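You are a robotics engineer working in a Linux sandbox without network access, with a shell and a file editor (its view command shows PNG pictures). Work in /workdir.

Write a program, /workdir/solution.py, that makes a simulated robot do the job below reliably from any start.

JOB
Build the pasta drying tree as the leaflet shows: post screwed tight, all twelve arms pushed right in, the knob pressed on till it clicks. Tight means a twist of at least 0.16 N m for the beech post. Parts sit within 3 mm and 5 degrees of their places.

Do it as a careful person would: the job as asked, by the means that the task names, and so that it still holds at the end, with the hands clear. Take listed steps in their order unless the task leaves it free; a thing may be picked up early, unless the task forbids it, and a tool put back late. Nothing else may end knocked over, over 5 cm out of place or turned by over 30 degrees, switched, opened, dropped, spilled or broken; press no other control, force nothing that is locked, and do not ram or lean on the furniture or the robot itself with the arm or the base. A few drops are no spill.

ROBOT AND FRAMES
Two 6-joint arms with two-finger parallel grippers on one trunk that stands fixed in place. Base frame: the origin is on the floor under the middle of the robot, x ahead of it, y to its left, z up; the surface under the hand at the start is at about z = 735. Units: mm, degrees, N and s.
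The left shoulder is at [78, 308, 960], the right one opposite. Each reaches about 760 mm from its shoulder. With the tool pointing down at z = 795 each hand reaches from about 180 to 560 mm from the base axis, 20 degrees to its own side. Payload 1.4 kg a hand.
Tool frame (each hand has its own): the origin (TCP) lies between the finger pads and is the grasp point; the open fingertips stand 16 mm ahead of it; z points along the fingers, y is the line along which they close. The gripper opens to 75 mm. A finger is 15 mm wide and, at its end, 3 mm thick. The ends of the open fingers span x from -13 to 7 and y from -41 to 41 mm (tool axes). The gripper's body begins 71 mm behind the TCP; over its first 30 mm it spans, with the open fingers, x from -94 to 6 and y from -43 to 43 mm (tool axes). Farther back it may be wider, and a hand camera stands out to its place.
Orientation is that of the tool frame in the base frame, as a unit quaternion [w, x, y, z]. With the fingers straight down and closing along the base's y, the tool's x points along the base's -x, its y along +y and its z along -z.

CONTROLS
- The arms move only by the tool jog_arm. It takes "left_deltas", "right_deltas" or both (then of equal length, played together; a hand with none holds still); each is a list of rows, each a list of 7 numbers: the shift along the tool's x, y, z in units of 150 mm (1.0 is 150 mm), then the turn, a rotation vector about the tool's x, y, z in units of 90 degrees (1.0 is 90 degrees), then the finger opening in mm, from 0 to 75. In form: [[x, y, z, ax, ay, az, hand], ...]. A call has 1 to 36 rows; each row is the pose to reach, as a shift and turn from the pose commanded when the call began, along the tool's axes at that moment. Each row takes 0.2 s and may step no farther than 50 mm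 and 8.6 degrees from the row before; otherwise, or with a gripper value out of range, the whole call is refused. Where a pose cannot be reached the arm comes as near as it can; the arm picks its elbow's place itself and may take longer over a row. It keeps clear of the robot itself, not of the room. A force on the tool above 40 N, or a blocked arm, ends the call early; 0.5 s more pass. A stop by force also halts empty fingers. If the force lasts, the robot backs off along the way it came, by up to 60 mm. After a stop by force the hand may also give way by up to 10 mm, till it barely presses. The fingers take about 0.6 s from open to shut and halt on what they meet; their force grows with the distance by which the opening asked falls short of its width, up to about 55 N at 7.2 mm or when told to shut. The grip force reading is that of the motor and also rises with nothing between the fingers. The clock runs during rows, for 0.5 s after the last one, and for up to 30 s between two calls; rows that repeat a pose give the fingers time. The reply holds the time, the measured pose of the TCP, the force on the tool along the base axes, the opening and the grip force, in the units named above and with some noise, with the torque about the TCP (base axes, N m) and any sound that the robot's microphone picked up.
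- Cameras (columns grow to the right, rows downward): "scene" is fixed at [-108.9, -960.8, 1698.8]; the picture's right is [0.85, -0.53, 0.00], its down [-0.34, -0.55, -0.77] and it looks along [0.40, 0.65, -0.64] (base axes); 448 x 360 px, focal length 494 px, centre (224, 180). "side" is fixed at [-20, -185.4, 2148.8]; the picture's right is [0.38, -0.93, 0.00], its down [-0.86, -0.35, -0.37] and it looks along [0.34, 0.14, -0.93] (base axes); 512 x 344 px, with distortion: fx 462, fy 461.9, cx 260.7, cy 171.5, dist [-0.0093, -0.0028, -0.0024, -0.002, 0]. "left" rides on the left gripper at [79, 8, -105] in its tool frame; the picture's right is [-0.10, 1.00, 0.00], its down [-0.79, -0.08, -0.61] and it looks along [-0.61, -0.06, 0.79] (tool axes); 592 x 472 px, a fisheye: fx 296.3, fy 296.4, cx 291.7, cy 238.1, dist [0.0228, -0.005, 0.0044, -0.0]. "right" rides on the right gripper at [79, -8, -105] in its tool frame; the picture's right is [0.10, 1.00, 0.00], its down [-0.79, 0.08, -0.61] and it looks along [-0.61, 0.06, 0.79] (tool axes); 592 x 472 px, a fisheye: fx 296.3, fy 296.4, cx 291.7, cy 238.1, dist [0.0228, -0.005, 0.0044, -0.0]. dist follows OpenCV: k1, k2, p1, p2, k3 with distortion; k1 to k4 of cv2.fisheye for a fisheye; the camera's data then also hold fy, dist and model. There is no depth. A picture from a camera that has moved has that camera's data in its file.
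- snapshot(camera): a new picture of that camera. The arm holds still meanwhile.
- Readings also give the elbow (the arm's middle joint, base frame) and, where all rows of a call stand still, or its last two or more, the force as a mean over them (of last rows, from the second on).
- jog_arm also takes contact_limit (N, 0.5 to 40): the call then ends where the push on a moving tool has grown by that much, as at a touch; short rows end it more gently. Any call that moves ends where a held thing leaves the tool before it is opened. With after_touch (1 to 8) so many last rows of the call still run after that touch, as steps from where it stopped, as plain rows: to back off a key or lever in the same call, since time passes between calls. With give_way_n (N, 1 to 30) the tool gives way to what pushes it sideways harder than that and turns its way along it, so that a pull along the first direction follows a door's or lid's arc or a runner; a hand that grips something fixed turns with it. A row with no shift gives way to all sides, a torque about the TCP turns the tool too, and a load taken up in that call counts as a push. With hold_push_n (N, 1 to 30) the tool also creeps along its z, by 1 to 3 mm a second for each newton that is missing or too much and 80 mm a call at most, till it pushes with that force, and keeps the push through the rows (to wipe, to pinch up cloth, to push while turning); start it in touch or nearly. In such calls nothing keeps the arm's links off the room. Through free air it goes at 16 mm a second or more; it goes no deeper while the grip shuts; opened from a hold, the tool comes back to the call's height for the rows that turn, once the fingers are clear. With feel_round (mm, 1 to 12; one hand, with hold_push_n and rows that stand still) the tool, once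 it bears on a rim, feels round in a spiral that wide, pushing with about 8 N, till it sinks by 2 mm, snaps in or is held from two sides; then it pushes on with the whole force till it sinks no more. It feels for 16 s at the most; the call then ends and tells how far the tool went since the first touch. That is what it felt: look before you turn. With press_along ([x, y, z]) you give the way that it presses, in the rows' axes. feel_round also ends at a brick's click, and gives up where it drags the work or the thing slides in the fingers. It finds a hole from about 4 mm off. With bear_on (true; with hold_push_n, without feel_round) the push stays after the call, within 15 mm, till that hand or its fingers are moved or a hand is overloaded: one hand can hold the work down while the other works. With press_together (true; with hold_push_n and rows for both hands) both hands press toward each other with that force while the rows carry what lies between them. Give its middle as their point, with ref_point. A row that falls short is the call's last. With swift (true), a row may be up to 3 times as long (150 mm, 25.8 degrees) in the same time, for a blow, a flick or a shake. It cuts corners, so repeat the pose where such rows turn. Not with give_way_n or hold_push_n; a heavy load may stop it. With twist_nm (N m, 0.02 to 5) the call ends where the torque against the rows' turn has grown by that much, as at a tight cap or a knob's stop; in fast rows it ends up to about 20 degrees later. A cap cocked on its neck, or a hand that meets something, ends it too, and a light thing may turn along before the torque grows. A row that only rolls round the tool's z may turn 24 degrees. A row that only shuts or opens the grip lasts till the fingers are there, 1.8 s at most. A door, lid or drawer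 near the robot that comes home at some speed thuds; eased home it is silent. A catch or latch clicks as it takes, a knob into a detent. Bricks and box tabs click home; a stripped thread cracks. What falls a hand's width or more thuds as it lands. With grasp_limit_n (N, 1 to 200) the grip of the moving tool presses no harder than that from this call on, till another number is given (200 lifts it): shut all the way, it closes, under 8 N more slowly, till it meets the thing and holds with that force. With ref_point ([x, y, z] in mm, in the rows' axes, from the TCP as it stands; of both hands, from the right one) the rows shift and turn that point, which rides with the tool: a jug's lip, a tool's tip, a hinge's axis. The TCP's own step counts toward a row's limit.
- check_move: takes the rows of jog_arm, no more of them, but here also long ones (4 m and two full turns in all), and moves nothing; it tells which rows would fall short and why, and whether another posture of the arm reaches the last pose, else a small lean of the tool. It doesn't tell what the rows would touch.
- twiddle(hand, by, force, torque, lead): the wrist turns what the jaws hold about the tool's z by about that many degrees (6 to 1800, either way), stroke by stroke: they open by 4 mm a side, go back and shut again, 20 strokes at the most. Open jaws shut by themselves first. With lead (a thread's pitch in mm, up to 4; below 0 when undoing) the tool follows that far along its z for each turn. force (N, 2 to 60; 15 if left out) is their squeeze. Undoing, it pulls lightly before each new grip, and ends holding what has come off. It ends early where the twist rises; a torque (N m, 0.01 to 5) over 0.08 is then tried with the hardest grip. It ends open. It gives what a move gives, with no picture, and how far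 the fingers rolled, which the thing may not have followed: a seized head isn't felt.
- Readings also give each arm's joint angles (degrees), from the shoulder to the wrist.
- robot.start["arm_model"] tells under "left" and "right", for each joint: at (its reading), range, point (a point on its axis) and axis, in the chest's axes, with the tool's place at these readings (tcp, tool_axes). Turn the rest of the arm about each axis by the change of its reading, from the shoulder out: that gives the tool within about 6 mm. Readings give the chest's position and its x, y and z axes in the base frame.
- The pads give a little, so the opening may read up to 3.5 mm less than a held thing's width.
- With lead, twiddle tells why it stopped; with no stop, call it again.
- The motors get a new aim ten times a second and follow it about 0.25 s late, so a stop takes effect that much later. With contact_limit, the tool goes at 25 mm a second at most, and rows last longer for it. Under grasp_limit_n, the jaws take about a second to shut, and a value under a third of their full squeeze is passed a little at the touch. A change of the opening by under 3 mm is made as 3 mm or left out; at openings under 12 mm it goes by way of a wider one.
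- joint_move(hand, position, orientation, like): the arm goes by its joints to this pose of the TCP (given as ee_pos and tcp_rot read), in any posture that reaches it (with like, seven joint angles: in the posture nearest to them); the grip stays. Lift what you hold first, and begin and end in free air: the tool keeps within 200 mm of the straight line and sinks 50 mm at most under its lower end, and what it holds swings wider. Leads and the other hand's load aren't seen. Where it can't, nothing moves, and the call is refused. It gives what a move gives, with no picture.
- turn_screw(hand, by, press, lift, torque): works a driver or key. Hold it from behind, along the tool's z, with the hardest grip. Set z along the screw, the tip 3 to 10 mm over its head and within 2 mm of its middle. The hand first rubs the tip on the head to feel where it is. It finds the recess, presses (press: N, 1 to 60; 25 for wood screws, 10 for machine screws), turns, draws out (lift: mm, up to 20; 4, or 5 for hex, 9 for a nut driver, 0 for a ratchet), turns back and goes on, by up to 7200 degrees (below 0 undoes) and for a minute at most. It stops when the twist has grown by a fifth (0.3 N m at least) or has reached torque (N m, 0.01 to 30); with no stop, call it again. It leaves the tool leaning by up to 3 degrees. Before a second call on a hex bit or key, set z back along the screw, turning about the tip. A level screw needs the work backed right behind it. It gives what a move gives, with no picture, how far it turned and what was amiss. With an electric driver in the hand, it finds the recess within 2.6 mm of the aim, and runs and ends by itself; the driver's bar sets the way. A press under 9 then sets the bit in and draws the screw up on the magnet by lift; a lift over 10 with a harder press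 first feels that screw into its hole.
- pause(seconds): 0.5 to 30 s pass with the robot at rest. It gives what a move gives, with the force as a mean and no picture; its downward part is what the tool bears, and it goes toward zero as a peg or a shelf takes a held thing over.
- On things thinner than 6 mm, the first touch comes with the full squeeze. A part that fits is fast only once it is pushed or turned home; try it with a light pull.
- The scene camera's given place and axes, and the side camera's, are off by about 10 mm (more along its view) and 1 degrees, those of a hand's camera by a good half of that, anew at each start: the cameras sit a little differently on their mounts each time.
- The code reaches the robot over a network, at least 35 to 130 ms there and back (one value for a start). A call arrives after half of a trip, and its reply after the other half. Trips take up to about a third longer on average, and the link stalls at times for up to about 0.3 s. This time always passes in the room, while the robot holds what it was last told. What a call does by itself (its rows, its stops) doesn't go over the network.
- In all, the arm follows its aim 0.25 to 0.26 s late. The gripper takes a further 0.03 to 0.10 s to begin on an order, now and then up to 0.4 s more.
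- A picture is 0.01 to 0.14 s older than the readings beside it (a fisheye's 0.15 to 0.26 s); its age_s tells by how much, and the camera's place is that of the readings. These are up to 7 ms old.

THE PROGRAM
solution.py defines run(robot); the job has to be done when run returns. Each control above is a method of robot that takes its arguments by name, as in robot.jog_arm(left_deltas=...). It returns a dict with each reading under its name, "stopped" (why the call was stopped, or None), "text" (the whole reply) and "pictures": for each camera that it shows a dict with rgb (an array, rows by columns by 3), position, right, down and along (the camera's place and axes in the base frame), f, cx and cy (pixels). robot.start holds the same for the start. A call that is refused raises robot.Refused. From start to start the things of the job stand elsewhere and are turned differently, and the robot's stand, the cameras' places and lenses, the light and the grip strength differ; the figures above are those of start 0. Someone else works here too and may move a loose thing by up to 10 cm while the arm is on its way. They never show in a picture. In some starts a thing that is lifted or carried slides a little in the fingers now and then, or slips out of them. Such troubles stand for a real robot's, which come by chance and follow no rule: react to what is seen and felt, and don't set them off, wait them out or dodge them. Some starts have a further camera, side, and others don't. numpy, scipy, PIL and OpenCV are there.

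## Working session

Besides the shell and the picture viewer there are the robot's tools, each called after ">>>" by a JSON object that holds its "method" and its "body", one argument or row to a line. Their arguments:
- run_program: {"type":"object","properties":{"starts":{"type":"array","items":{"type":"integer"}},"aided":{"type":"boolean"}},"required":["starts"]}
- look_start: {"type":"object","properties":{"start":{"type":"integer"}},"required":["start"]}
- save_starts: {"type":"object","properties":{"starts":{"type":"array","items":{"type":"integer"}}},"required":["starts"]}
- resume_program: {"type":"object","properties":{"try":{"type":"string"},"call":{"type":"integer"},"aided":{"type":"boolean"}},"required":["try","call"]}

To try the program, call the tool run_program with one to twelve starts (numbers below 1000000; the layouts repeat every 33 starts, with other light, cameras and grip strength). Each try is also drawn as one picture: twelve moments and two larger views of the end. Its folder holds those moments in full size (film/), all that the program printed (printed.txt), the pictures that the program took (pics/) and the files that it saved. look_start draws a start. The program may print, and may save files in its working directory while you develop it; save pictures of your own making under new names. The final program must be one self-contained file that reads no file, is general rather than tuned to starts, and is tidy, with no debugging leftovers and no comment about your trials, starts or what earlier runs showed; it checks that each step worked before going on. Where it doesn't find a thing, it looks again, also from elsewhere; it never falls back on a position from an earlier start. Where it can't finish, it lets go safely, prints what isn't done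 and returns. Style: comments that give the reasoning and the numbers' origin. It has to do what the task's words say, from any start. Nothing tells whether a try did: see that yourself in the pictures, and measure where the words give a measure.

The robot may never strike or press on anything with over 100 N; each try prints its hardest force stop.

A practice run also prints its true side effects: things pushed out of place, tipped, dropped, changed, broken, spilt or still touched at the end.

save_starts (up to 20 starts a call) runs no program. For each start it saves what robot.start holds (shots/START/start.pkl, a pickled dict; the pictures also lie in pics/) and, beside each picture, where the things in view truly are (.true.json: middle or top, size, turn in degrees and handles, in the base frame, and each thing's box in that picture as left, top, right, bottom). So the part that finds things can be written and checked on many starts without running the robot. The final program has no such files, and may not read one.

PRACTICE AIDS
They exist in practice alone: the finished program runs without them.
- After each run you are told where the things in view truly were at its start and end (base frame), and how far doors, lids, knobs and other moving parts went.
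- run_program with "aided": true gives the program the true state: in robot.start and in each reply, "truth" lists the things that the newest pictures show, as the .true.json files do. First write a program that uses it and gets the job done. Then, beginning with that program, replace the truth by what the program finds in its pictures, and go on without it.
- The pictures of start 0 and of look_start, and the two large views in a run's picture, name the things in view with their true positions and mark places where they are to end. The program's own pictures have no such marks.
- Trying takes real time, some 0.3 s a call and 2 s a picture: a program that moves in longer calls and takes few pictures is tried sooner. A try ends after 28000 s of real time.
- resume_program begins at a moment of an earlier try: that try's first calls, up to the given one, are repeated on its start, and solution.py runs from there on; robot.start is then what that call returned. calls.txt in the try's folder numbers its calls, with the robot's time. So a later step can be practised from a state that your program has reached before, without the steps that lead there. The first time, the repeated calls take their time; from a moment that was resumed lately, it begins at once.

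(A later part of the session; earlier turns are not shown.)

View /workdir/v/a.png

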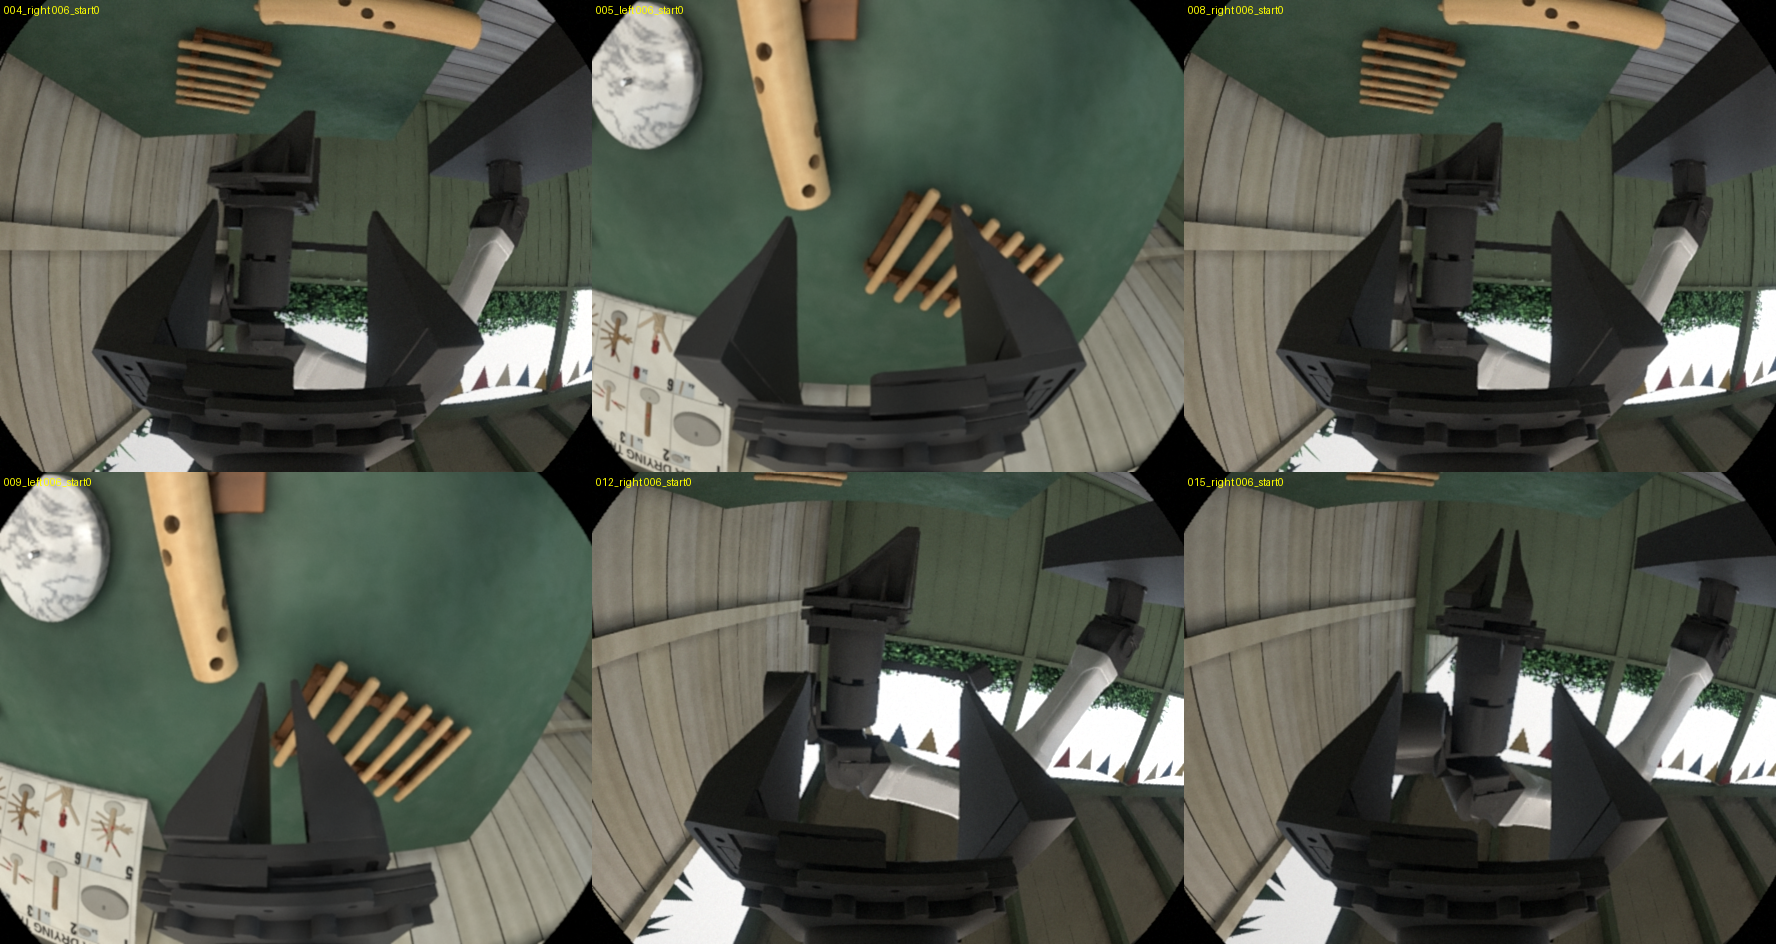

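```bash
cd /workdir; cat > sv.py <<'E'
from cal1 import *
for h,sg in(('left',1),('right',-1)):
  for q in ([-5,-5,92,86,90,0],[30,5,85,70,90,0],[10,12,75,70,90+15*sg,-80*sg],[-12,15,72,68,90-10*sg,75*sg],[10,12,75,70,90+15*sg,80*sg]):
    p,R=K[h].fk(q); cam=p+R@[79,8*sg,-105]; al=R@[-.61,0,.79]; top=R@[.15,0,.99]
    print(h,q,p.round(),'z',R[:,2].round(2),'cam',cam.round(),'ctr',(cam+al*(755-cam[2])/al[2]).round()[:2],'top',(cam+top*(755-cam[2])/top[2]).round()[:2],'body',(p+R@[-94,0,-71]).round())
E
python3 sv.py
```

```text
left [-5, -5, 92, 86, 90, 0] [ 283.  320. 1052.] z [ 0.12  0.01 -0.99] cam [ 192.  320. 1146.] ctr [577. 353.] top [181. 319.] body [ 368.  327. 1134.]
left [30, 5, 85, 70, 90, 0] [ 345.  136. 1042.] z [ 0.3  -0.17 -0.94] cam [ 253.  198. 1114.] ctr [744. -86.] top [316. 161.] body [ 400.  104. 1141.]
left [10, 12, 75, 70, 105, -80] [ 465.  315. 1082.] z [ 0.42  0.19 -0.89] cam [ 422.  372. 1192.] ctr [631. 128.] top [626. 544.] body [ 444.  209. 1130.]
left [-12, 15, 72, 68, 80, 75] [ 482.  318. 1074.] z [ 0.44 -0.08 -0.89] cam [ 421.  248. 1168.] ctr [653. 553.] top [620. 139.] body [ 461.  417. 1133.]
left [10, 12, 75, 70, 105, 80] [ 459.  231. 1062.] z [ 0.42  0.19 -0.89] cam [ 391.  140. 1128.] ctr [727. 656.] top [544. 160.] body [ 451.  304. 1153.]
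right [-5, -5, 92, 86, 90, 0] [ 283. -320. 1052.] z [ 0.12 -0.01 -0.99] cam [ 192. -320. 1146.] ctr [ 577. -353.] top [ 181. -319.] body [ 368. -327. 1134.]
right [30, 5, 85, 70, 90, 0] [ 345. -136. 1042.] z [ 0.3   0.17 -0.94] cam [ 253. -198. 1114.] ctr [745.  86.] top [ 316. -161.] body [ 400. -104. 1141.]
right [10, 12, 75, 70, 75, 80] [ 436. -148. 1082.] z [ 0.33  0.32 -0.89] cam [ 362. -113. 1185.] ctr [ 637. -269.] top [493. 114.] body [ 452. -254. 1130.]
right [-12, 15, 72, 68, 100, -75] [ 453. -456. 1074.] z [ 0.37 -0.26 -0.89] cam [ 381. -501. 1175.] ctr [ 724. -313.] top [ 521. -685.] body [ 473. -356. 1134.]
right [10, 12, 75, 70, 75, -80] [ 459. -228. 1062.] z [ 0.33  0.32 -0.89] cam [ 441. -337. 1134.] ctr [582. 271.] top [ 580. -265.] body [ 426. -162. 1153.]
```

```bash
cd /workdir; cat > devwrap.py <<'E'


# ---- development wrapper (not part of the final program) ----
import json as _json, time as _time, traceback as _tb
class _Rec:
    def __init__(s, robot):
        s._r = robot; s.Refused = robot.Refused; s.start = robot.start; s.n = 0; s.t0 = _time.time()
        s._f = open('calls.jsonl', 'w'); s._w('start', {}, robot.start)
    def _w(s, name, kw, r):
        d = {k: v for k, v in r.items() if k not in ('pictures', 'text')}
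        d['pictures'] = {c: p['position'].tolist() for c, p in r.get('pictures', {}).items()}
        s._f.write(_json.dumps(dict(n=s.n, name=name, kw=kw, r=d, real=round(_time.time() - s.t0, 1)), default=lambda o: o.tolist()) + '\n'); s._f.flush()
    def __getattr__(s, name):
        def call(**kw):
            s.n += 1
            try: r = getattr(s._r, name)(**kw)
            except s.Refused as e:
                s._w(name, kw, {'refused': str(e)}); raise
            s._w(name, kw, r); return r
        return call
_run = run
def run(robot):
    import builtins
    rec = _Rec(robot); f = open('dbg.txt', 'w')
    def dbg(*a):
        print(f'[{rec.n}]', *a, file=f); f.flush()
    globals()['dbg'] = dbg; globals()['REC'] = rec
    np.set_printoptions(precision=2, suppress=True, linewidth=200)
    try: _run(rec)
    except Exception:
        dbg(_tb.format_exc()); print(_tb.format_exc()[-600:])
E
cat lib0.py > solution.py; cat >> solution.py <<'E'
def run(robot):
    g=Rig(robot)
    for q in ([-5,-5,92,86,90,0],[5,12,78,72,95,75],[30,5,85,70,90,0],[-5,10,80,78,85,-80]):
        rows={}
        n=int(max(np.abs(np.array(q)-g.q(h)).max() for h in g.K)/5)+2
        for h in g.K:
            p0,R0=g.cmd[h]; q0=g.K[h].ik(p0,R0,g.q(h))[0]; rows[h+'_deltas']=[]
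            for i in range(1,n+2):
                p,R=g.K[h].fk(q0+(q-q0)*min(1,i/n))
                rows[h+'_deltas'].append([float(x) for x in np.r_[R0.T@(p-p0)/150,Rot.from_matrix(R0.T@R).as_rotvec()/(np.pi/2),75]])
            g.cmd[h]=(p,R)
        g.note(robot.jog_arm(**rows,swift=True))
        for h in g.K: robot.snapshot(camera=h)
E
cat devwrap.py >> solution.py
```

```text
(no output)
```

>>> {"method": "run_program", "body": {
  "starts": [1,3,5,8,9,10,14,15,22,28,29,32]
}}

```text
start 1: the program ran to its end; ended at 16 s after 12 calls; force stops 0; side effects: none; picture: runs/007_start1/film.png
truly, at the start (base frame, mm): marble foot middle [568.0, -23.0, 752.0], turned 178.0 degrees; dowel arm middle [550.0, 400.0, 757.0], turned 0.0 degrees; dowel arm middle [550.0, 362.0, 757.0], turned 0.0 degrees; dowel arm middle [550.0, 324.0, 757.0], turned 0.0 degrees; dowel arm middle [550.0, 286.0, 757.0], turned 0.0 degrees; dowel arm middle [550.0, 248.0, 757.0], turned 0.0 degrees; dowel arm middle [550.0, 210.0, 757.0], turned 0.0 degrees; dowel arm middle [550.0, -210.0, 757.0], turned 0.0 degrees; dowel arm middle [550.0, -248.0, 757.0], turned 0.0 degrees; dowel arm middle [550.0, -286.0, 757.0], turned 0.0 degrees; dowel arm middle [550.0, -324.0, 757.0], turned 0.0 degrees; dowel arm middle [550.0, -362.0, 757.0], turned 0.0 degrees; dowel arm middle [550.0, -400.0, 757.0], turned 0.0 degrees; beech post middle [384.0, 99.0, 768.0], turned -45.0 degrees; red top knob middle [417.0, -95.0, 751.0], turned 121.0 degrees; arm holder middle [550.0, 305.0, 746.0], turned -90.0 degrees
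truly, at the end (base frame, mm): marble foot middle [568.0, -23.0, 752.0], turned 178.0 degrees; dowel arm middle [550.0, 400.0, 757.0], turned 0.0 degrees; dowel arm middle [550.0, 362.0, 757.0], turned 0.0 degrees; dowel arm middle [550.0, 324.0, 757.0], turned 0.0 degrees; dowel arm middle [550.0, 286.0, 757.0], turned 0.0 degrees; dowel arm middle [550.0, 248.0, 757.0], turned 0.0 degrees; dowel arm middle [550.0, 210.0, 757.0], turned 0.0 degrees; dowel arm middle [550.0, -210.0, 757.0], turned 0.0 degrees; dowel arm middle [550.0, -248.0, 757.0], turned 0.0 degrees; dowel arm middle [550.0, -286.0, 757.0], turned 0.0 degrees; dowel arm middle [550.0, -324.0, 757.0], turned 0.0 degrees; dowel arm middle [550.0, -362.0, 757.0], turned 0.0 degrees; dowel arm middle [550.0, -400.0, 757.0], turned 0.0 degrees; beech post middle [384.0, 99.0, 768.0], turned -45.0 degrees; red top knob middle [417.0, -95.0, 751.0], turned 121.0 degrees; arm holder middle [550.0, 305.0, 746.0], turned -90.0 degrees

start 3: the program ran to its end; ended at 16 s after 12 calls; force stops 0; side effects: none; picture: runs/007_start3/film.png
truly, at the start (base frame, mm): marble foot middle [465.0, -9.0, 752.0], turned -140.0 degrees; dowel arm middle [556.0, 458.0, 757.0], turned -24.0 degrees; dowel arm middle [541.0, 423.0, 757.0], turned -24.0 degrees; dowel arm middle [525.0, 388.0, 757.0], turned -24.0 degrees; dowel arm middle [510.0, 354.0, 757.0], turned -24.0 degrees; dowel arm middle [494.0, 319.0, 757.0], turned -24.0 degrees; dowel arm middle [479.0, 284.0, 757.0], turned -24.0 degrees; dowel arm middle [346.0, -201.0, 757.0], turned -10.0 degrees; dowel arm middle [339.0, -239.0, 757.0], turned -10.0 degrees; dowel arm middle [333.0, -276.0, 757.0], turned -10.0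 degrees; dowel arm middle [326.0, -313.0, 757.0], turned -10.0 degrees; dowel arm middle [320.0, -351.0, 757.0], turned -10.0 degrees; dowel arm middle [313.0, -388.0, 757.0], turned -10.0 degrees; beech post middle [336.0, 72.0, 757.0], turned 96.0 degrees; red top knob middle [259.0, -54.0, 751.0], turned -123.0 degrees; post holder middle [222.0, 207.0, 746.0], turned -98.0 degrees
truly, at the end (base frame, mm): marble foot middle [465.0, -9.0, 752.0], turned -140.0 degrees; dowel arm middle [556.0, 458.0, 757.0], turned -24.0 degrees; dowel arm middle [541.0, 423.0, 757.0], turned -24.0 degrees; dowel arm middle [525.0, 388.0, 757.0], turned -24.0 degrees; dowel arm middle [510.0, 354.0, 757.0], turned -24.0 degrees; dowel arm middle [494.0, 319.0, 757.0], turned -24.0 degrees; dowel arm middle [479.0, 284.0, 757.0], turned -24.0 degrees; dowel arm middle [346.0, -201.0, 757.0], turned -10.0 degrees; dowel arm middle [339.0, -239.0, 757.0], turned -10.0 degrees; dowel arm middle [333.0, -276.0, 757.0], turned -10.0 degrees; dowel arm middle [326.0, -313.0, 757.0], turned -10.0 degrees; dowel arm middle [320.0, -351.0, 757.0], turned -10.0 degrees; dowel arm middle [313.0, -388.0, 757.0], turned -10.0 degrees; beech post middle [336.0, 72.0, 757.0], turned 96.0 degrees; red top knob middle [259.0, -54.0, 751.0], turned -123.0 degrees; arm holder middle [329.0, -295.0, 746.0], turned -100.0 degrees

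start 5: the program ran to its end; ended at 16 s after 12 calls; force stops 0; side effects: none; picture: runs/007_start5/film.png
truly, at the start (base frame, mm): marble foot middle [428.0, 3.0, 752.0], turned 0.0 degrees; dowel arm middle [599.0, 465.0, 757.0], turned -13.0 degrees; dowel arm middle [590.0, 428.0, 757.0], turned -13.0 degrees; dowel arm middle [582.0, 391.0, 757.0], turned -13.0 degrees; dowel arm middle [573.0, 354.0, 757.0], turned -13.0 degrees; dowel arm middle [564.0, 317.0, 757.0], turned -13.0 degrees; dowel arm middle [555.0, 280.0, 757.0], turned -13.0 degrees; dowel arm middle [329.0, -178.0, 757.0], turned 17.0 degrees; dowel arm middle [340.0, -215.0, 757.0], turned 17.0 degrees; dowel arm middle [352.0, -251.0, 757.0], turned 17.0 degrees; dowel arm middle [363.0, -287.0, 757.0], turned 17.0 degrees; dowel arm middle [374.0, -324.0, 757.0], turned 17.0 degrees; dowel arm middle [385.0, -360.0, 757.0], turned 17.0 degrees; beech post middle [309.0, 168.0, 872.0], turned -103.0 degrees; red top knob middle [281.0, -80.0, 757.0], turned -117.0 degrees; arm holder middle [357.0, -269.0, 746.0], turned -73.0 degrees
truly, at the end (base frame, mm): marble foot middle [428.0, 3.0, 752.0], turned 0.0 degrees; dowel arm middle [599.0, 465.0, 757.0], turned -13.0 degrees; dowel arm middle [590.0, 428.0, 757.0], turned -13.0 degrees; dowel arm middle [582.0, 391.0, 757.0], turned -13.0 degrees; dowel arm middle [573.0, 354.0, 757.0], turned -13.0 degrees; dowel arm middle [564.0, 317.0, 757.0], turned -13.0 degrees; dowel arm middle [555.0, 280.0, 757.0], turned -13.0 degrees; dowel arm middle [329.0, -178.0, 757.0], turned 17.0 degrees; dowel arm middle [340.0, -215.0, 757.0], turned 17.0 degrees; dowel arm middle [352.0, -251.0, 757.0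], turned 17.0 degrees; dowel arm middle [363.0, -287.0, 757.0], turned 17.0 degrees; dowel arm middle [374.0, -324.0, 757.0], turned 17.0 degrees; dowel arm middle [385.0, -360.0, 757.0], turned 17.0 degrees; beech post middle [309.0, 168.0, 872.0], turned -103.0 degrees; red top knob middle [281.0, -80.0, 757.0], turned -117.0 degrees; arm holder middle [357.0, -269.0, 746.0], turned -73.0 degrees

start 8: the program ran to its end; ended at 17 s after 12 calls; force stops 0; side effects: none; picture: runs/007_start8/film.png
truly, at the start (base frame, mm): marble foot middle [281.0, 75.0, 752.0], turned 84.0 degrees; dowel arm middle [406.0, 536.0, 757.0], turned 1.0 degrees; dowel arm middle [407.0, 498.0, 757.0], turned 1.0 degrees; dowel arm middle [408.0, 460.0, 757.0], turned 1.0 degrees; dowel arm middle [409.0, 422.0, 757.0], turned 1.0 degrees; dowel arm middle [409.0, 384.0, 757.0], turned 1.0 degrees; dowel arm middle [425.0, 347.0, 757.0], turned 2.0 degrees; dowel arm middle [343.0, -149.0, 757.0], turned 16.0 degrees; dowel arm middle [353.0, -186.0, 757.0], turned 16.0 degrees; dowel arm middle [364.0, -222.0, 757.0], turned 16.0 degrees; dowel arm middle [374.0, -259.0, 757.0], turned 16.0 degrees; dowel arm middle [385.0, -295.0, 757.0], turned 16.0 degrees; dowel arm middle [396.0, -332.0, 757.0], turned 16.0 degrees; beech post middle [322.0, 314.0, 757.0], turned 40.0 degrees; red top knob middle [399.0, -69.0, 751.0], turned 113.0 degrees; post holder middle [250.0, 283.0, 746.0], turned -89.0 degrees
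truly, at the end (base frame, mm): marble foot middle [281.0, 75.0, 752.0], turned 84.0 degrees; dowel arm middle [406.0, 536.0, 757.0], turned 1.0 degrees; dowel arm middle [407.0, 498.0, 757.0], turned 1.0 degrees; dowel arm middle [408.0, 460.0, 757.0], turned 1.0 degrees; dowel arm middle [409.0, 422.0, 757.0], turned 1.0 degrees; dowel arm middle [409.0, 384.0, 757.0], turned 1.0 degrees; dowel arm middle [425.0, 347.0, 757.0], turned 2.0 degrees; dowel arm middle [343.0, -149.0, 757.0], turned 16.0 degrees; dowel arm middle [353.0, -186.0, 757.0], turned 16.0 degrees; dowel arm middle [364.0, -222.0, 757.0], turned 16.0 degrees; dowel arm middle [374.0, -259.0, 757.0], turned 16.0 degrees; dowel arm middle [385.0, -295.0, 757.0], turned 16.0 degrees; dowel arm middle [396.0, -332.0, 757.0], turned 16.0 degrees; beech post middle [322.0, 314.0, 757.0], turned 40.0 degrees; red top knob middle [399.0, -69.0, 751.0], turned 113.0 degrees; arm holder middle [408.0, 442.0, 746.0], turned -89.0 degrees

start 9: the program ran to its end; ended at 15 s after 12 calls; force stops 0; side effects: none; picture: runs/007_start9/film.png
truly, at the start (base frame, mm): marble foot middle [627.0, 13.0, 752.0], turned -5.0 degrees; dowel arm middle [502.0, 352.0, 757.0], turned 7.0 degrees; dowel arm middle [507.0, 314.0, 757.0], turned 7.0 degrees; dowel arm middle [512.0, 276.0, 757.0], turned 7.0 degrees; dowel arm middle [517.0, 239.0, 757.0], turned 7.0 degrees; dowel arm middle [522.0, 201.0, 757.0], turned 7.0 degrees; dowel arm middle [529.0, 164.0, 757.0], turned 7.0 degrees; dowel arm middle [485.0, -284.0, 757.0], turned -11.0 degrees; dowel arm middle [478.0, -321.0, 757.0], turned -11.0 degrees; dowel arm middle [471.0, -358.0, 757.0], turned -11.0 degrees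; dowel arm middle [463.0, -395.0, 757.0], turned -11.0 degrees; dowel arm middle [456.0, -433.0, 757.0], turned -11.0 degrees; dowel arm middle [448.0, -470.0, 757.0], turned -11.0 degrees; beech post middle [461.0, 110.0, 757.0], turned 46.0 degrees; red top knob middle [397.0, -198.0, 751.0], turned 49.0 degrees; arm holder middle [467.0, -377.0, 746.0], turned -101.0 degrees
truly, at the end (base frame, mm): marble foot middle [627.0, 13.0, 752.0], turned -5.0 degrees; dowel arm middle [502.0, 352.0, 757.0], turned 7.0 degrees; dowel arm middle [507.0, 314.0, 757.0], turned 7.0 degrees; dowel arm middle [512.0, 276.0, 757.0], turned 7.0 degrees; dowel arm middle [517.0, 239.0, 757.0], turned 7.0 degrees; dowel arm middle [522.0, 201.0, 757.0], turned 7.0 degrees; dowel arm middle [529.0, 164.0, 757.0], turned 7.0 degrees; dowel arm middle [485.0, -284.0, 757.0], turned -11.0 degrees; dowel arm middle [478.0, -321.0, 757.0], turned -11.0 degrees; dowel arm middle [471.0, -358.0, 757.0], turned -11.0 degrees; dowel arm middle [463.0, -395.0, 757.0], turned -11.0 degrees; dowel arm middle [456.0, -433.0, 757.0], turned -11.0 degrees; dowel arm middle [448.0, -470.0, 757.0], turned -11.0 degrees; beech post middle [461.0, 110.0, 757.0], turned 46.0 degrees; red top knob middle [397.0, -198.0, 751.0], turned 49.0 degrees; arm holder middle [467.0, -377.0, 746.0], turned -101.0 degrees

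start 10: the program ran to its end; ended at 15 s after 12 calls; force stops 0; side effects: none; picture: runs/007_start10/film.png
truly, at the start (base frame, mm): marble foot middle [599.0, 165.0, 752.0], turned -52.0 degrees; dowel arm middle [556.0, 533.0, 757.0], turned -10.0 degrees; dowel arm middle [549.0, 496.0, 757.0], turned -10.0 degrees; dowel arm middle [543.0, 458.0, 757.0], turned -10.0 degrees; dowel arm middle [537.0, 421.0, 757.0], turned -10.0 degrees; dowel arm middle [530.0, 383.0, 757.0], turned -10.0 degrees; dowel arm middle [526.0, 346.0, 757.0], turned -10.0 degrees; dowel arm middle [493.0, -47.0, 757.0], turned 3.0 degrees; dowel arm middle [496.0, -85.0, 757.0], turned 3.0 degrees; dowel arm middle [498.0, -123.0, 757.0], turned 3.0 degrees; dowel arm middle [500.0, -161.0, 757.0], turned 3.0 degrees; dowel arm middle [502.0, -199.0, 757.0], turned 3.0 degrees; dowel arm middle [505.0, -237.0, 757.0], turned 3.0 degrees; beech post middle [434.0, 298.0, 757.0], turned 6.0 degrees; red top knob middle [349.0, 34.0, 751.0], turned -126.0 degrees; post holder middle [356.0, 313.0, 746.0], turned -100.0 degrees
truly, at the end (base frame, mm): marble foot middle [599.0, 165.0, 752.0], turned -52.0 degrees; dowel arm middle [556.0, 533.0, 757.0], turned -10.0 degrees; dowel arm middle [549.0, 496.0, 757.0], turned -10.0 degrees; dowel arm middle [543.0, 458.0, 757.0], turned -10.0 degrees; dowel arm middle [537.0, 421.0, 757.0], turned -10.0 degrees; dowel arm middle [530.0, 383.0, 757.0], turned -10.0 degrees; dowel arm middle [526.0, 346.0, 757.0], turned -10.0 degrees; dowel arm middle [493.0, -47.0, 757.0], turned 3.0 degrees; dowel arm middle [496.0, -85.0, 757.0], turned 3.0 degrees; dowel arm middle [498.0, -123.0, 757.0], turned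 3.0 degrees; dowel arm middle [500.0, -161.0, 757.0], turned 3.0 degrees; dowel arm middle [502.0, -199.0, 757.0], turned 3.0 degrees; dowel arm middle [505.0, -237.0, 757.0], turned 3.0 degrees; beech post middle [434.0, 298.0, 757.0], turned 6.0 degrees; red top knob middle [349.0, 34.0, 751.0], turned -126.0 degrees; post holder middle [356.0, 313.0, 746.0], turned -100.0 degrees

start 14: the program ran to its end; ended at 16 s after 12 calls; force stops 0; side effects: none; picture: runs/007_start14/film.png
truly, at the start (base frame, mm): marble foot middle [498.0, 97.0, 752.0], turned -5.0 degrees; dowel arm middle [404.0, 411.0, 757.0], turned -2.0 degrees; dowel arm middle [403.0, 373.0, 757.0], turned -2.0 degrees; dowel arm middle [401.0, 335.0, 757.0], turned -2.0 degrees; dowel arm middle [399.0, 297.0, 757.0], turned -2.0 degrees; dowel arm middle [398.0, 259.0, 757.0], turned -2.0 degrees; dowel arm middle [396.0, 221.0, 757.0], turned -2.0 degrees; dowel arm middle [307.0, -146.0, 757.0], turned -16.0 degrees; dowel arm middle [297.0, -182.0, 757.0], turned -16.0 degrees; dowel arm middle [286.0, -219.0, 757.0], turned -16.0 degrees; dowel arm middle [275.0, -255.0, 757.0], turned -16.0 degrees; dowel arm middle [265.0, -292.0, 757.0], turned -16.0 degrees; dowel arm middle [254.0, -328.0, 757.0], turned -16.0 degrees; beech post middle [297.0, 180.0, 757.0], turned -165.0 degrees; red top knob middle [211.0, -65.0, 751.0], turned -44.0 degrees; post holder middle [234.0, 168.0, 746.0], turned -92.0 degrees
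truly, at the end (base frame, mm): marble foot middle [498.0, 97.0, 752.0], turned -5.0 degrees; dowel arm middle [404.0, 411.0, 757.0], turned -2.0 degrees; dowel arm middle [403.0, 373.0, 757.0], turned -2.0 degrees; dowel arm middle [401.0, 335.0, 757.0], turned -2.0 degrees; dowel arm middle [399.0, 297.0, 757.0], turned -2.0 degrees; dowel arm middle [398.0, 259.0, 757.0], turned -2.0 degrees; dowel arm middle [396.0, 221.0, 757.0], turned -2.0 degrees; dowel arm middle [307.0, -146.0, 757.0], turned -16.0 degrees; dowel arm middle [297.0, -182.0, 757.0], turned -16.0 degrees; dowel arm middle [286.0, -219.0, 757.0], turned -16.0 degrees; dowel arm middle [275.0, -255.0, 757.0], turned -16.0 degrees; dowel arm middle [265.0, -292.0, 757.0], turned -16.0 degrees; dowel arm middle [254.0, -328.0, 757.0], turned -16.0 degrees; beech post middle [297.0, 180.0, 757.0], turned -165.0 degrees; red top knob middle [211.0, -65.0, 751.0], turned -44.0 degrees; arm holder middle [400.0, 316.0, 746.0], turned -92.0 degrees

start 15: the program ran to its end; ended at 16 s after 12 calls; force stops 0; side effects: none; picture: runs/007_start15/film.png
truly, at the start (base frame, mm): marble foot middle [562.0, 49.0, 752.0], turned 132.0 degrees; dowel arm middle [511.0, 440.0, 757.0], turned 5.0 degrees; dowel arm middle [514.0, 402.0, 757.0], turned 5.0 degrees; dowel arm middle [518.0, 364.0, 757.0], turned 5.0 degrees; dowel arm middle [521.0, 326.0, 757.0], turned 5.0 degrees; dowel arm middle [524.0, 289.0, 757.0], turned 5.0 degrees; dowel arm middle [528.0, 251.0, 757.0], turned 5.0 degrees; dowel arm middle [519.0, -249.0, 757.0], turned -32.0 degrees; dowel arm middle [499.0, -281.0, 757.0], turned -32.0 degrees; dowel arm middle [479.0, -313.0, 757.0], turned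 -32.0 degrees; dowel arm middle [459.0, -345.0, 757.0], turned -32.0 degrees; dowel arm middle [439.0, -378.0, 757.0], turned -32.0 degrees; dowel arm middle [419.0, -410.0, 757.0], turned -32.0 degrees; beech post middle [411.0, 91.0, 769.0], turned 121.0 degrees; red top knob middle [556.0, -155.0, 751.0], turned -142.0 degrees; arm holder middle [469.0, -329.0, 746.0], turned -122.0 degrees
truly, at the end (base frame, mm): marble foot middle [562.0, 49.0, 752.0], turned 132.0 degrees; dowel arm middle [511.0, 440.0, 757.0], turned 5.0 degrees; dowel arm middle [514.0, 402.0, 757.0], turned 5.0 degrees; dowel arm middle [518.0, 364.0, 757.0], turned 5.0 degrees; dowel arm middle [521.0, 326.0, 757.0], turned 5.0 degrees; dowel arm middle [524.0, 289.0, 757.0], turned 5.0 degrees; dowel arm middle [528.0, 251.0, 757.0], turned 5.0 degrees; dowel arm middle [519.0, -249.0, 757.0], turned -32.0 degrees; dowel arm middle [499.0, -281.0, 757.0], turned -32.0 degrees; dowel arm middle [479.0, -313.0, 757.0], turned -32.0 degrees; dowel arm middle [459.0, -345.0, 757.0], turned -32.0 degrees; dowel arm middle [439.0, -378.0, 757.0], turned -32.0 degrees; dowel arm middle [419.0, -410.0, 757.0], turned -32.0 degrees; beech post middle [411.0, 91.0, 769.0], turned 121.0 degrees; red top knob middle [556.0, -155.0, 751.0], turned -142.0 degrees; arm holder middle [469.0, -329.0, 746.0], turned -122.0 degrees

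start 22: the program ran to its end; ended at 15 s after 12 calls; force stops 0; side effects: none; picture: runs/007_start22/film.png
truly, at the start (base frame, mm): marble foot middle [476.0, -67.0, 752.0], turned 82.0 degrees; dowel arm middle [485.0, 307.0, 757.0], turned 16.0 degrees; dowel arm middle [495.0, 270.0, 757.0], turned 16.0 degrees; dowel arm middle [506.0, 234.0, 757.0], turned 16.0 degrees; dowel arm middle [516.0, 197.0, 757.0], turned 16.0 degrees; dowel arm middle [526.0, 161.0, 757.0], turned 16.0 degrees; dowel arm middle [536.0, 124.0, 757.0], turned 16.0 degrees; dowel arm middle [435.0, -285.0, 757.0], turned 9.0 degrees; dowel arm middle [441.0, -323.0, 757.0], turned 9.0 degrees; dowel arm middle [447.0, -360.0, 757.0], turned 9.0 degrees; dowel arm middle [453.0, -398.0, 757.0], turned 9.0 degrees; dowel arm middle [459.0, -435.0, 757.0], turned 9.0 degrees; dowel arm middle [465.0, -473.0, 757.0], turned 9.0 degrees; beech post middle [280.0, -74.0, 768.0], turned -163.0 degrees; red top knob middle [439.0, -210.0, 751.0], turned -110.0 degrees; arm holder middle [450.0, -379.0, 746.0], turned -81.0 degrees
truly, at the end (base frame, mm): marble foot middle [476.0, -67.0, 752.0], turned 82.0 degrees; dowel arm middle [485.0, 307.0, 757.0], turned 16.0 degrees; dowel arm middle [495.0, 270.0, 757.0], turned 16.0 degrees; dowel arm middle [506.0, 234.0, 757.0], turned 16.0 degrees; dowel arm middle [516.0, 197.0, 757.0], turned 16.0 degrees; dowel arm middle [526.0, 161.0, 757.0], turned 16.0 degrees; dowel arm middle [536.0, 124.0, 757.0], turned 16.0 degrees; dowel arm middle [435.0, -285.0, 757.0], turned 9.0 degrees; dowel arm middle [441.0, -323.0, 757.0], turned 9.0 degrees; dowel arm middle [447.0, -360.0, 757.0], turned 9.0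 degrees; dowel arm middle [453.0, -398.0, 757.0], turned 9.0 degrees; dowel arm middle [459.0, -435.0, 757.0], turned 9.0 degrees; dowel arm middle [465.0, -473.0, 757.0], turned 9.0 degrees; beech post middle [280.0, -74.0, 768.0], turned -163.0 degrees; red top knob middle [439.0, -210.0, 751.0], turned -110.0 degrees; arm holder middle [450.0, -379.0, 746.0], turned -81.0 degrees

start 28: the program ran to its end; ended at 17 s after 12 calls; force stops 0; side effects: none; picture: runs/007_start28/film.png
truly, at the start (base frame, mm): marble foot middle [496.0, -86.0, 752.0], turned 77.0 degrees; dowel arm middle [407.0, 319.0, 757.0], turned -26.0 degrees; dowel arm middle [390.0, 285.0, 757.0], turned -26.0 degrees; dowel arm middle [374.0, 251.0, 757.0], turned -26.0 degrees; dowel arm middle [357.0, 217.0, 757.0], turned -26.0 degrees; dowel arm middle [341.0, 182.0, 757.0], turned -26.0 degrees; dowel arm middle [324.0, 148.0, 757.0], turned -26.0 degrees; dowel arm middle [341.0, -285.0, 757.0], turned 16.0 degrees; dowel arm middle [351.0, -322.0, 757.0], turned 16.0 degrees; dowel arm middle [362.0, -359.0, 757.0], turned 16.0 degrees; dowel arm middle [372.0, -395.0, 757.0], turned 16.0 degrees; dowel arm middle [382.0, -432.0, 757.0], turned 16.0 degrees; dowel arm middle [392.0, -468.0, 757.0], turned 16.0 degrees; beech post middle [349.0, -67.0, 757.0], turned -57.0 degrees; red top knob middle [326.0, -194.0, 751.0], turned 3.0 degrees; post holder middle [277.0, 19.0, 746.0], turned -87.0 degrees
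truly, at the end (base frame, mm): marble foot middle [496.0, -86.0, 752.0], turned 77.0 degrees; dowel arm middle [407.0, 319.0, 757.0], turned -26.0 degrees; dowel arm middle [390.0, 285.0, 757.0], turned -26.0 degrees; dowel arm middle [374.0, 251.0, 757.0], turned -26.0 degrees; dowel arm middle [357.0, 217.0, 757.0], turned -26.0 degrees; dowel arm middle [341.0, 182.0, 757.0], turned -26.0 degrees; dowel arm middle [324.0, 148.0, 757.0], turned -26.0 degrees; dowel arm middle [341.0, -285.0, 757.0], turned 16.0 degrees; dowel arm middle [351.0, -322.0, 757.0], turned 16.0 degrees; dowel arm middle [362.0, -359.0, 757.0], turned 16.0 degrees; dowel arm middle [372.0, -395.0, 757.0], turned 16.0 degrees; dowel arm middle [382.0, -432.0, 757.0], turned 16.0 degrees; dowel arm middle [392.0, -468.0, 757.0], turned 16.0 degrees; beech post middle [349.0, -67.0, 757.0], turned -57.0 degrees; red top knob middle [326.0, -194.0, 751.0], turned 3.0 degrees; arm holder middle [367.0, -377.0, 746.0], turned -74.0 degrees

start 29: the program ran to its end; ended at 15 s after 12 calls; force stops 0; side effects: none; picture: runs/007_start29/film.png
truly, at the start (base frame, mm): marble foot middle [558.0, -99.0, 752.0], turned -110.0 degrees; dowel arm middle [515.0, 358.0, 757.0], turned 7.0 degrees; dowel arm middle [520.0, 321.0, 757.0], turned 7.0 degrees; dowel arm middle [524.0, 283.0, 757.0], turned 7.0 degrees; dowel arm middle [529.0, 245.0, 757.0], turned 7.0 degrees; dowel arm middle [534.0, 208.0, 757.0], turned 7.0 degrees; dowel arm middle [539.0, 170.0, 757.0], turned 7.0 degrees; dowel arm middle [491.0, -308.0, 757.0], turned -30.0 degrees; dowel arm middle [472.0, -341.0, 757.0], turned -30.0 degrees; dowel arm middle [453.0, -374.0, 757.0],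 turned -30.0 degrees; dowel arm middle [433.0, -406.0, 757.0], turned -30.0 degrees; dowel arm middle [414.0, -439.0, 757.0], turned -30.0 degrees; dowel arm middle [395.0, -472.0, 757.0], turned -30.0 degrees; beech post middle [518.0, 119.0, 763.0], turned 79.0 degrees; red top knob middle [389.0, -184.0, 751.0], turned 109.0 degrees; arm holder middle [527.0, 264.0, 746.0], turned -83.0 degrees
truly, at the end (base frame, mm): marble foot middle [558.0, -99.0, 752.0], turned -110.0 degrees; dowel arm middle [515.0, 358.0, 757.0], turned 7.0 degrees; dowel arm middle [520.0, 321.0, 757.0], turned 7.0 degrees; dowel arm middle [524.0, 283.0, 757.0], turned 7.0 degrees; dowel arm middle [529.0, 245.0, 757.0], turned 7.0 degrees; dowel arm middle [534.0, 208.0, 757.0], turned 7.0 degrees; dowel arm middle [539.0, 170.0, 757.0], turned 7.0 degrees; dowel arm middle [491.0, -308.0, 757.0], turned -30.0 degrees; dowel arm middle [472.0, -341.0, 757.0], turned -30.0 degrees; dowel arm middle [453.0, -374.0, 757.0], turned -30.0 degrees; dowel arm middle [433.0, -406.0, 757.0], turned -30.0 degrees; dowel arm middle [414.0, -439.0, 757.0], turned -30.0 degrees; dowel arm middle [395.0, -472.0, 757.0], turned -30.0 degrees; beech post middle [518.0, 119.0, 763.0], turned 79.0 degrees; red top knob middle [389.0, -184.0, 751.0], turned 109.0 degrees; arm holder middle [443.0, -390.0, 746.0], turned -120.0 degrees

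start 32: the program ran to its end; ended at 15 s after 12 calls; force stops 0; side effects: none; picture: runs/007_start32/film.png
truly, at the start (base frame, mm): marble foot middle [563.0, 14.0, 752.0], turned 14.0 degrees; dowel arm middle [499.0, 452.0, 757.0], turned 5.0 degrees; dowel arm middle [503.0, 415.0, 757.0], turned 5.0 degrees; dowel arm middle [506.0, 377.0, 757.0], turned 5.0 degrees; dowel arm middle [510.0, 339.0, 757.0], turned 5.0 degrees; dowel arm middle [513.0, 301.0, 757.0], turned 5.0 degrees; dowel arm middle [517.0, 263.0, 757.0], turned 5.0 degrees; dowel arm middle [505.0, -194.0, 757.0], turned -26.0 degrees; dowel arm middle [489.0, -228.0, 757.0], turned -26.0 degrees; dowel arm middle [472.0, -263.0, 757.0], turned -26.0 degrees; dowel arm middle [455.0, -297.0, 757.0], turned -26.0 degrees; dowel arm middle [438.0, -331.0, 757.0], turned -26.0 degrees; dowel arm middle [422.0, -365.0, 757.0], turned -26.0 degrees; beech post middle [483.0, 215.0, 760.0], turned 70.0 degrees; red top knob middle [413.0, 40.0, 751.0], turned 163.0 degrees; arm holder middle [464.0, -280.0, 746.0], turned -116.0 degrees
truly, at the end (base frame, mm): marble foot middle [563.0, 14.0, 752.0], turned 14.0 degrees; dowel arm middle [499.0, 452.0, 757.0], turned 5.0 degrees; dowel arm middle [503.0, 415.0, 757.0], turned 5.0 degrees; dowel arm middle [506.0, 377.0, 757.0], turned 5.0 degrees; dowel arm middle [510.0, 339.0, 757.0], turned 5.0 degrees; dowel arm middle [513.0, 301.0, 757.0], turned 5.0 degrees; dowel arm middle [517.0, 263.0, 757.0], turned 5.0 degrees; dowel arm middle [505.0, -194.0, 757.0], turned -26.0 degrees; dowel arm middle [489.0, -228.0, 757.0], turned -26.0 degrees; dowel arm middle [472.0, -263.0, 757.0], turned -26.0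 degrees; dowel arm middle [455.0, -297.0, 757.0], turned -26.0 degrees; dowel arm middle [438.0, -331.0, 757.0], turned -26.0 degrees; dowel arm middle [422.0, -365.0, 757.0], turned -26.0 degrees; beech post middle [483.0, 215.0, 760.0], turned 70.0 degrees; red top knob middle [413.0, 40.0, 751.0], turned 163.0 degrees; arm holder middle [508.0, 358.0, 746.0], turned -85.0 degrees
```

```bash
cd /workdir; for d in runs/007_*; do tail -1 $d/calls.jsonl | python3 -c "import sys,json; print(json.loads(sys.stdin.read())['real'],end=' ')"; python3 -c "import os; print(round(os.path.getmtime('$d/calls.jsonl'))%10000,end='; ')"; done; python3 mont.py v/a.png 4 0.7 $(ls runs/007_start10/pics/*.png | grep -v 000_) $(ls runs/007_start5/pics/*.png | grep -v 000_)
```

```text
61.4 3926; 62.1 3980; 54.1 4018; 65.5 3933; 61.4 3976; 68.3 3983; 65.9 3935; 51.3 4021; 65.7 3985; 53.8 4022; 55.2 4022; 64.2 3932; 
```

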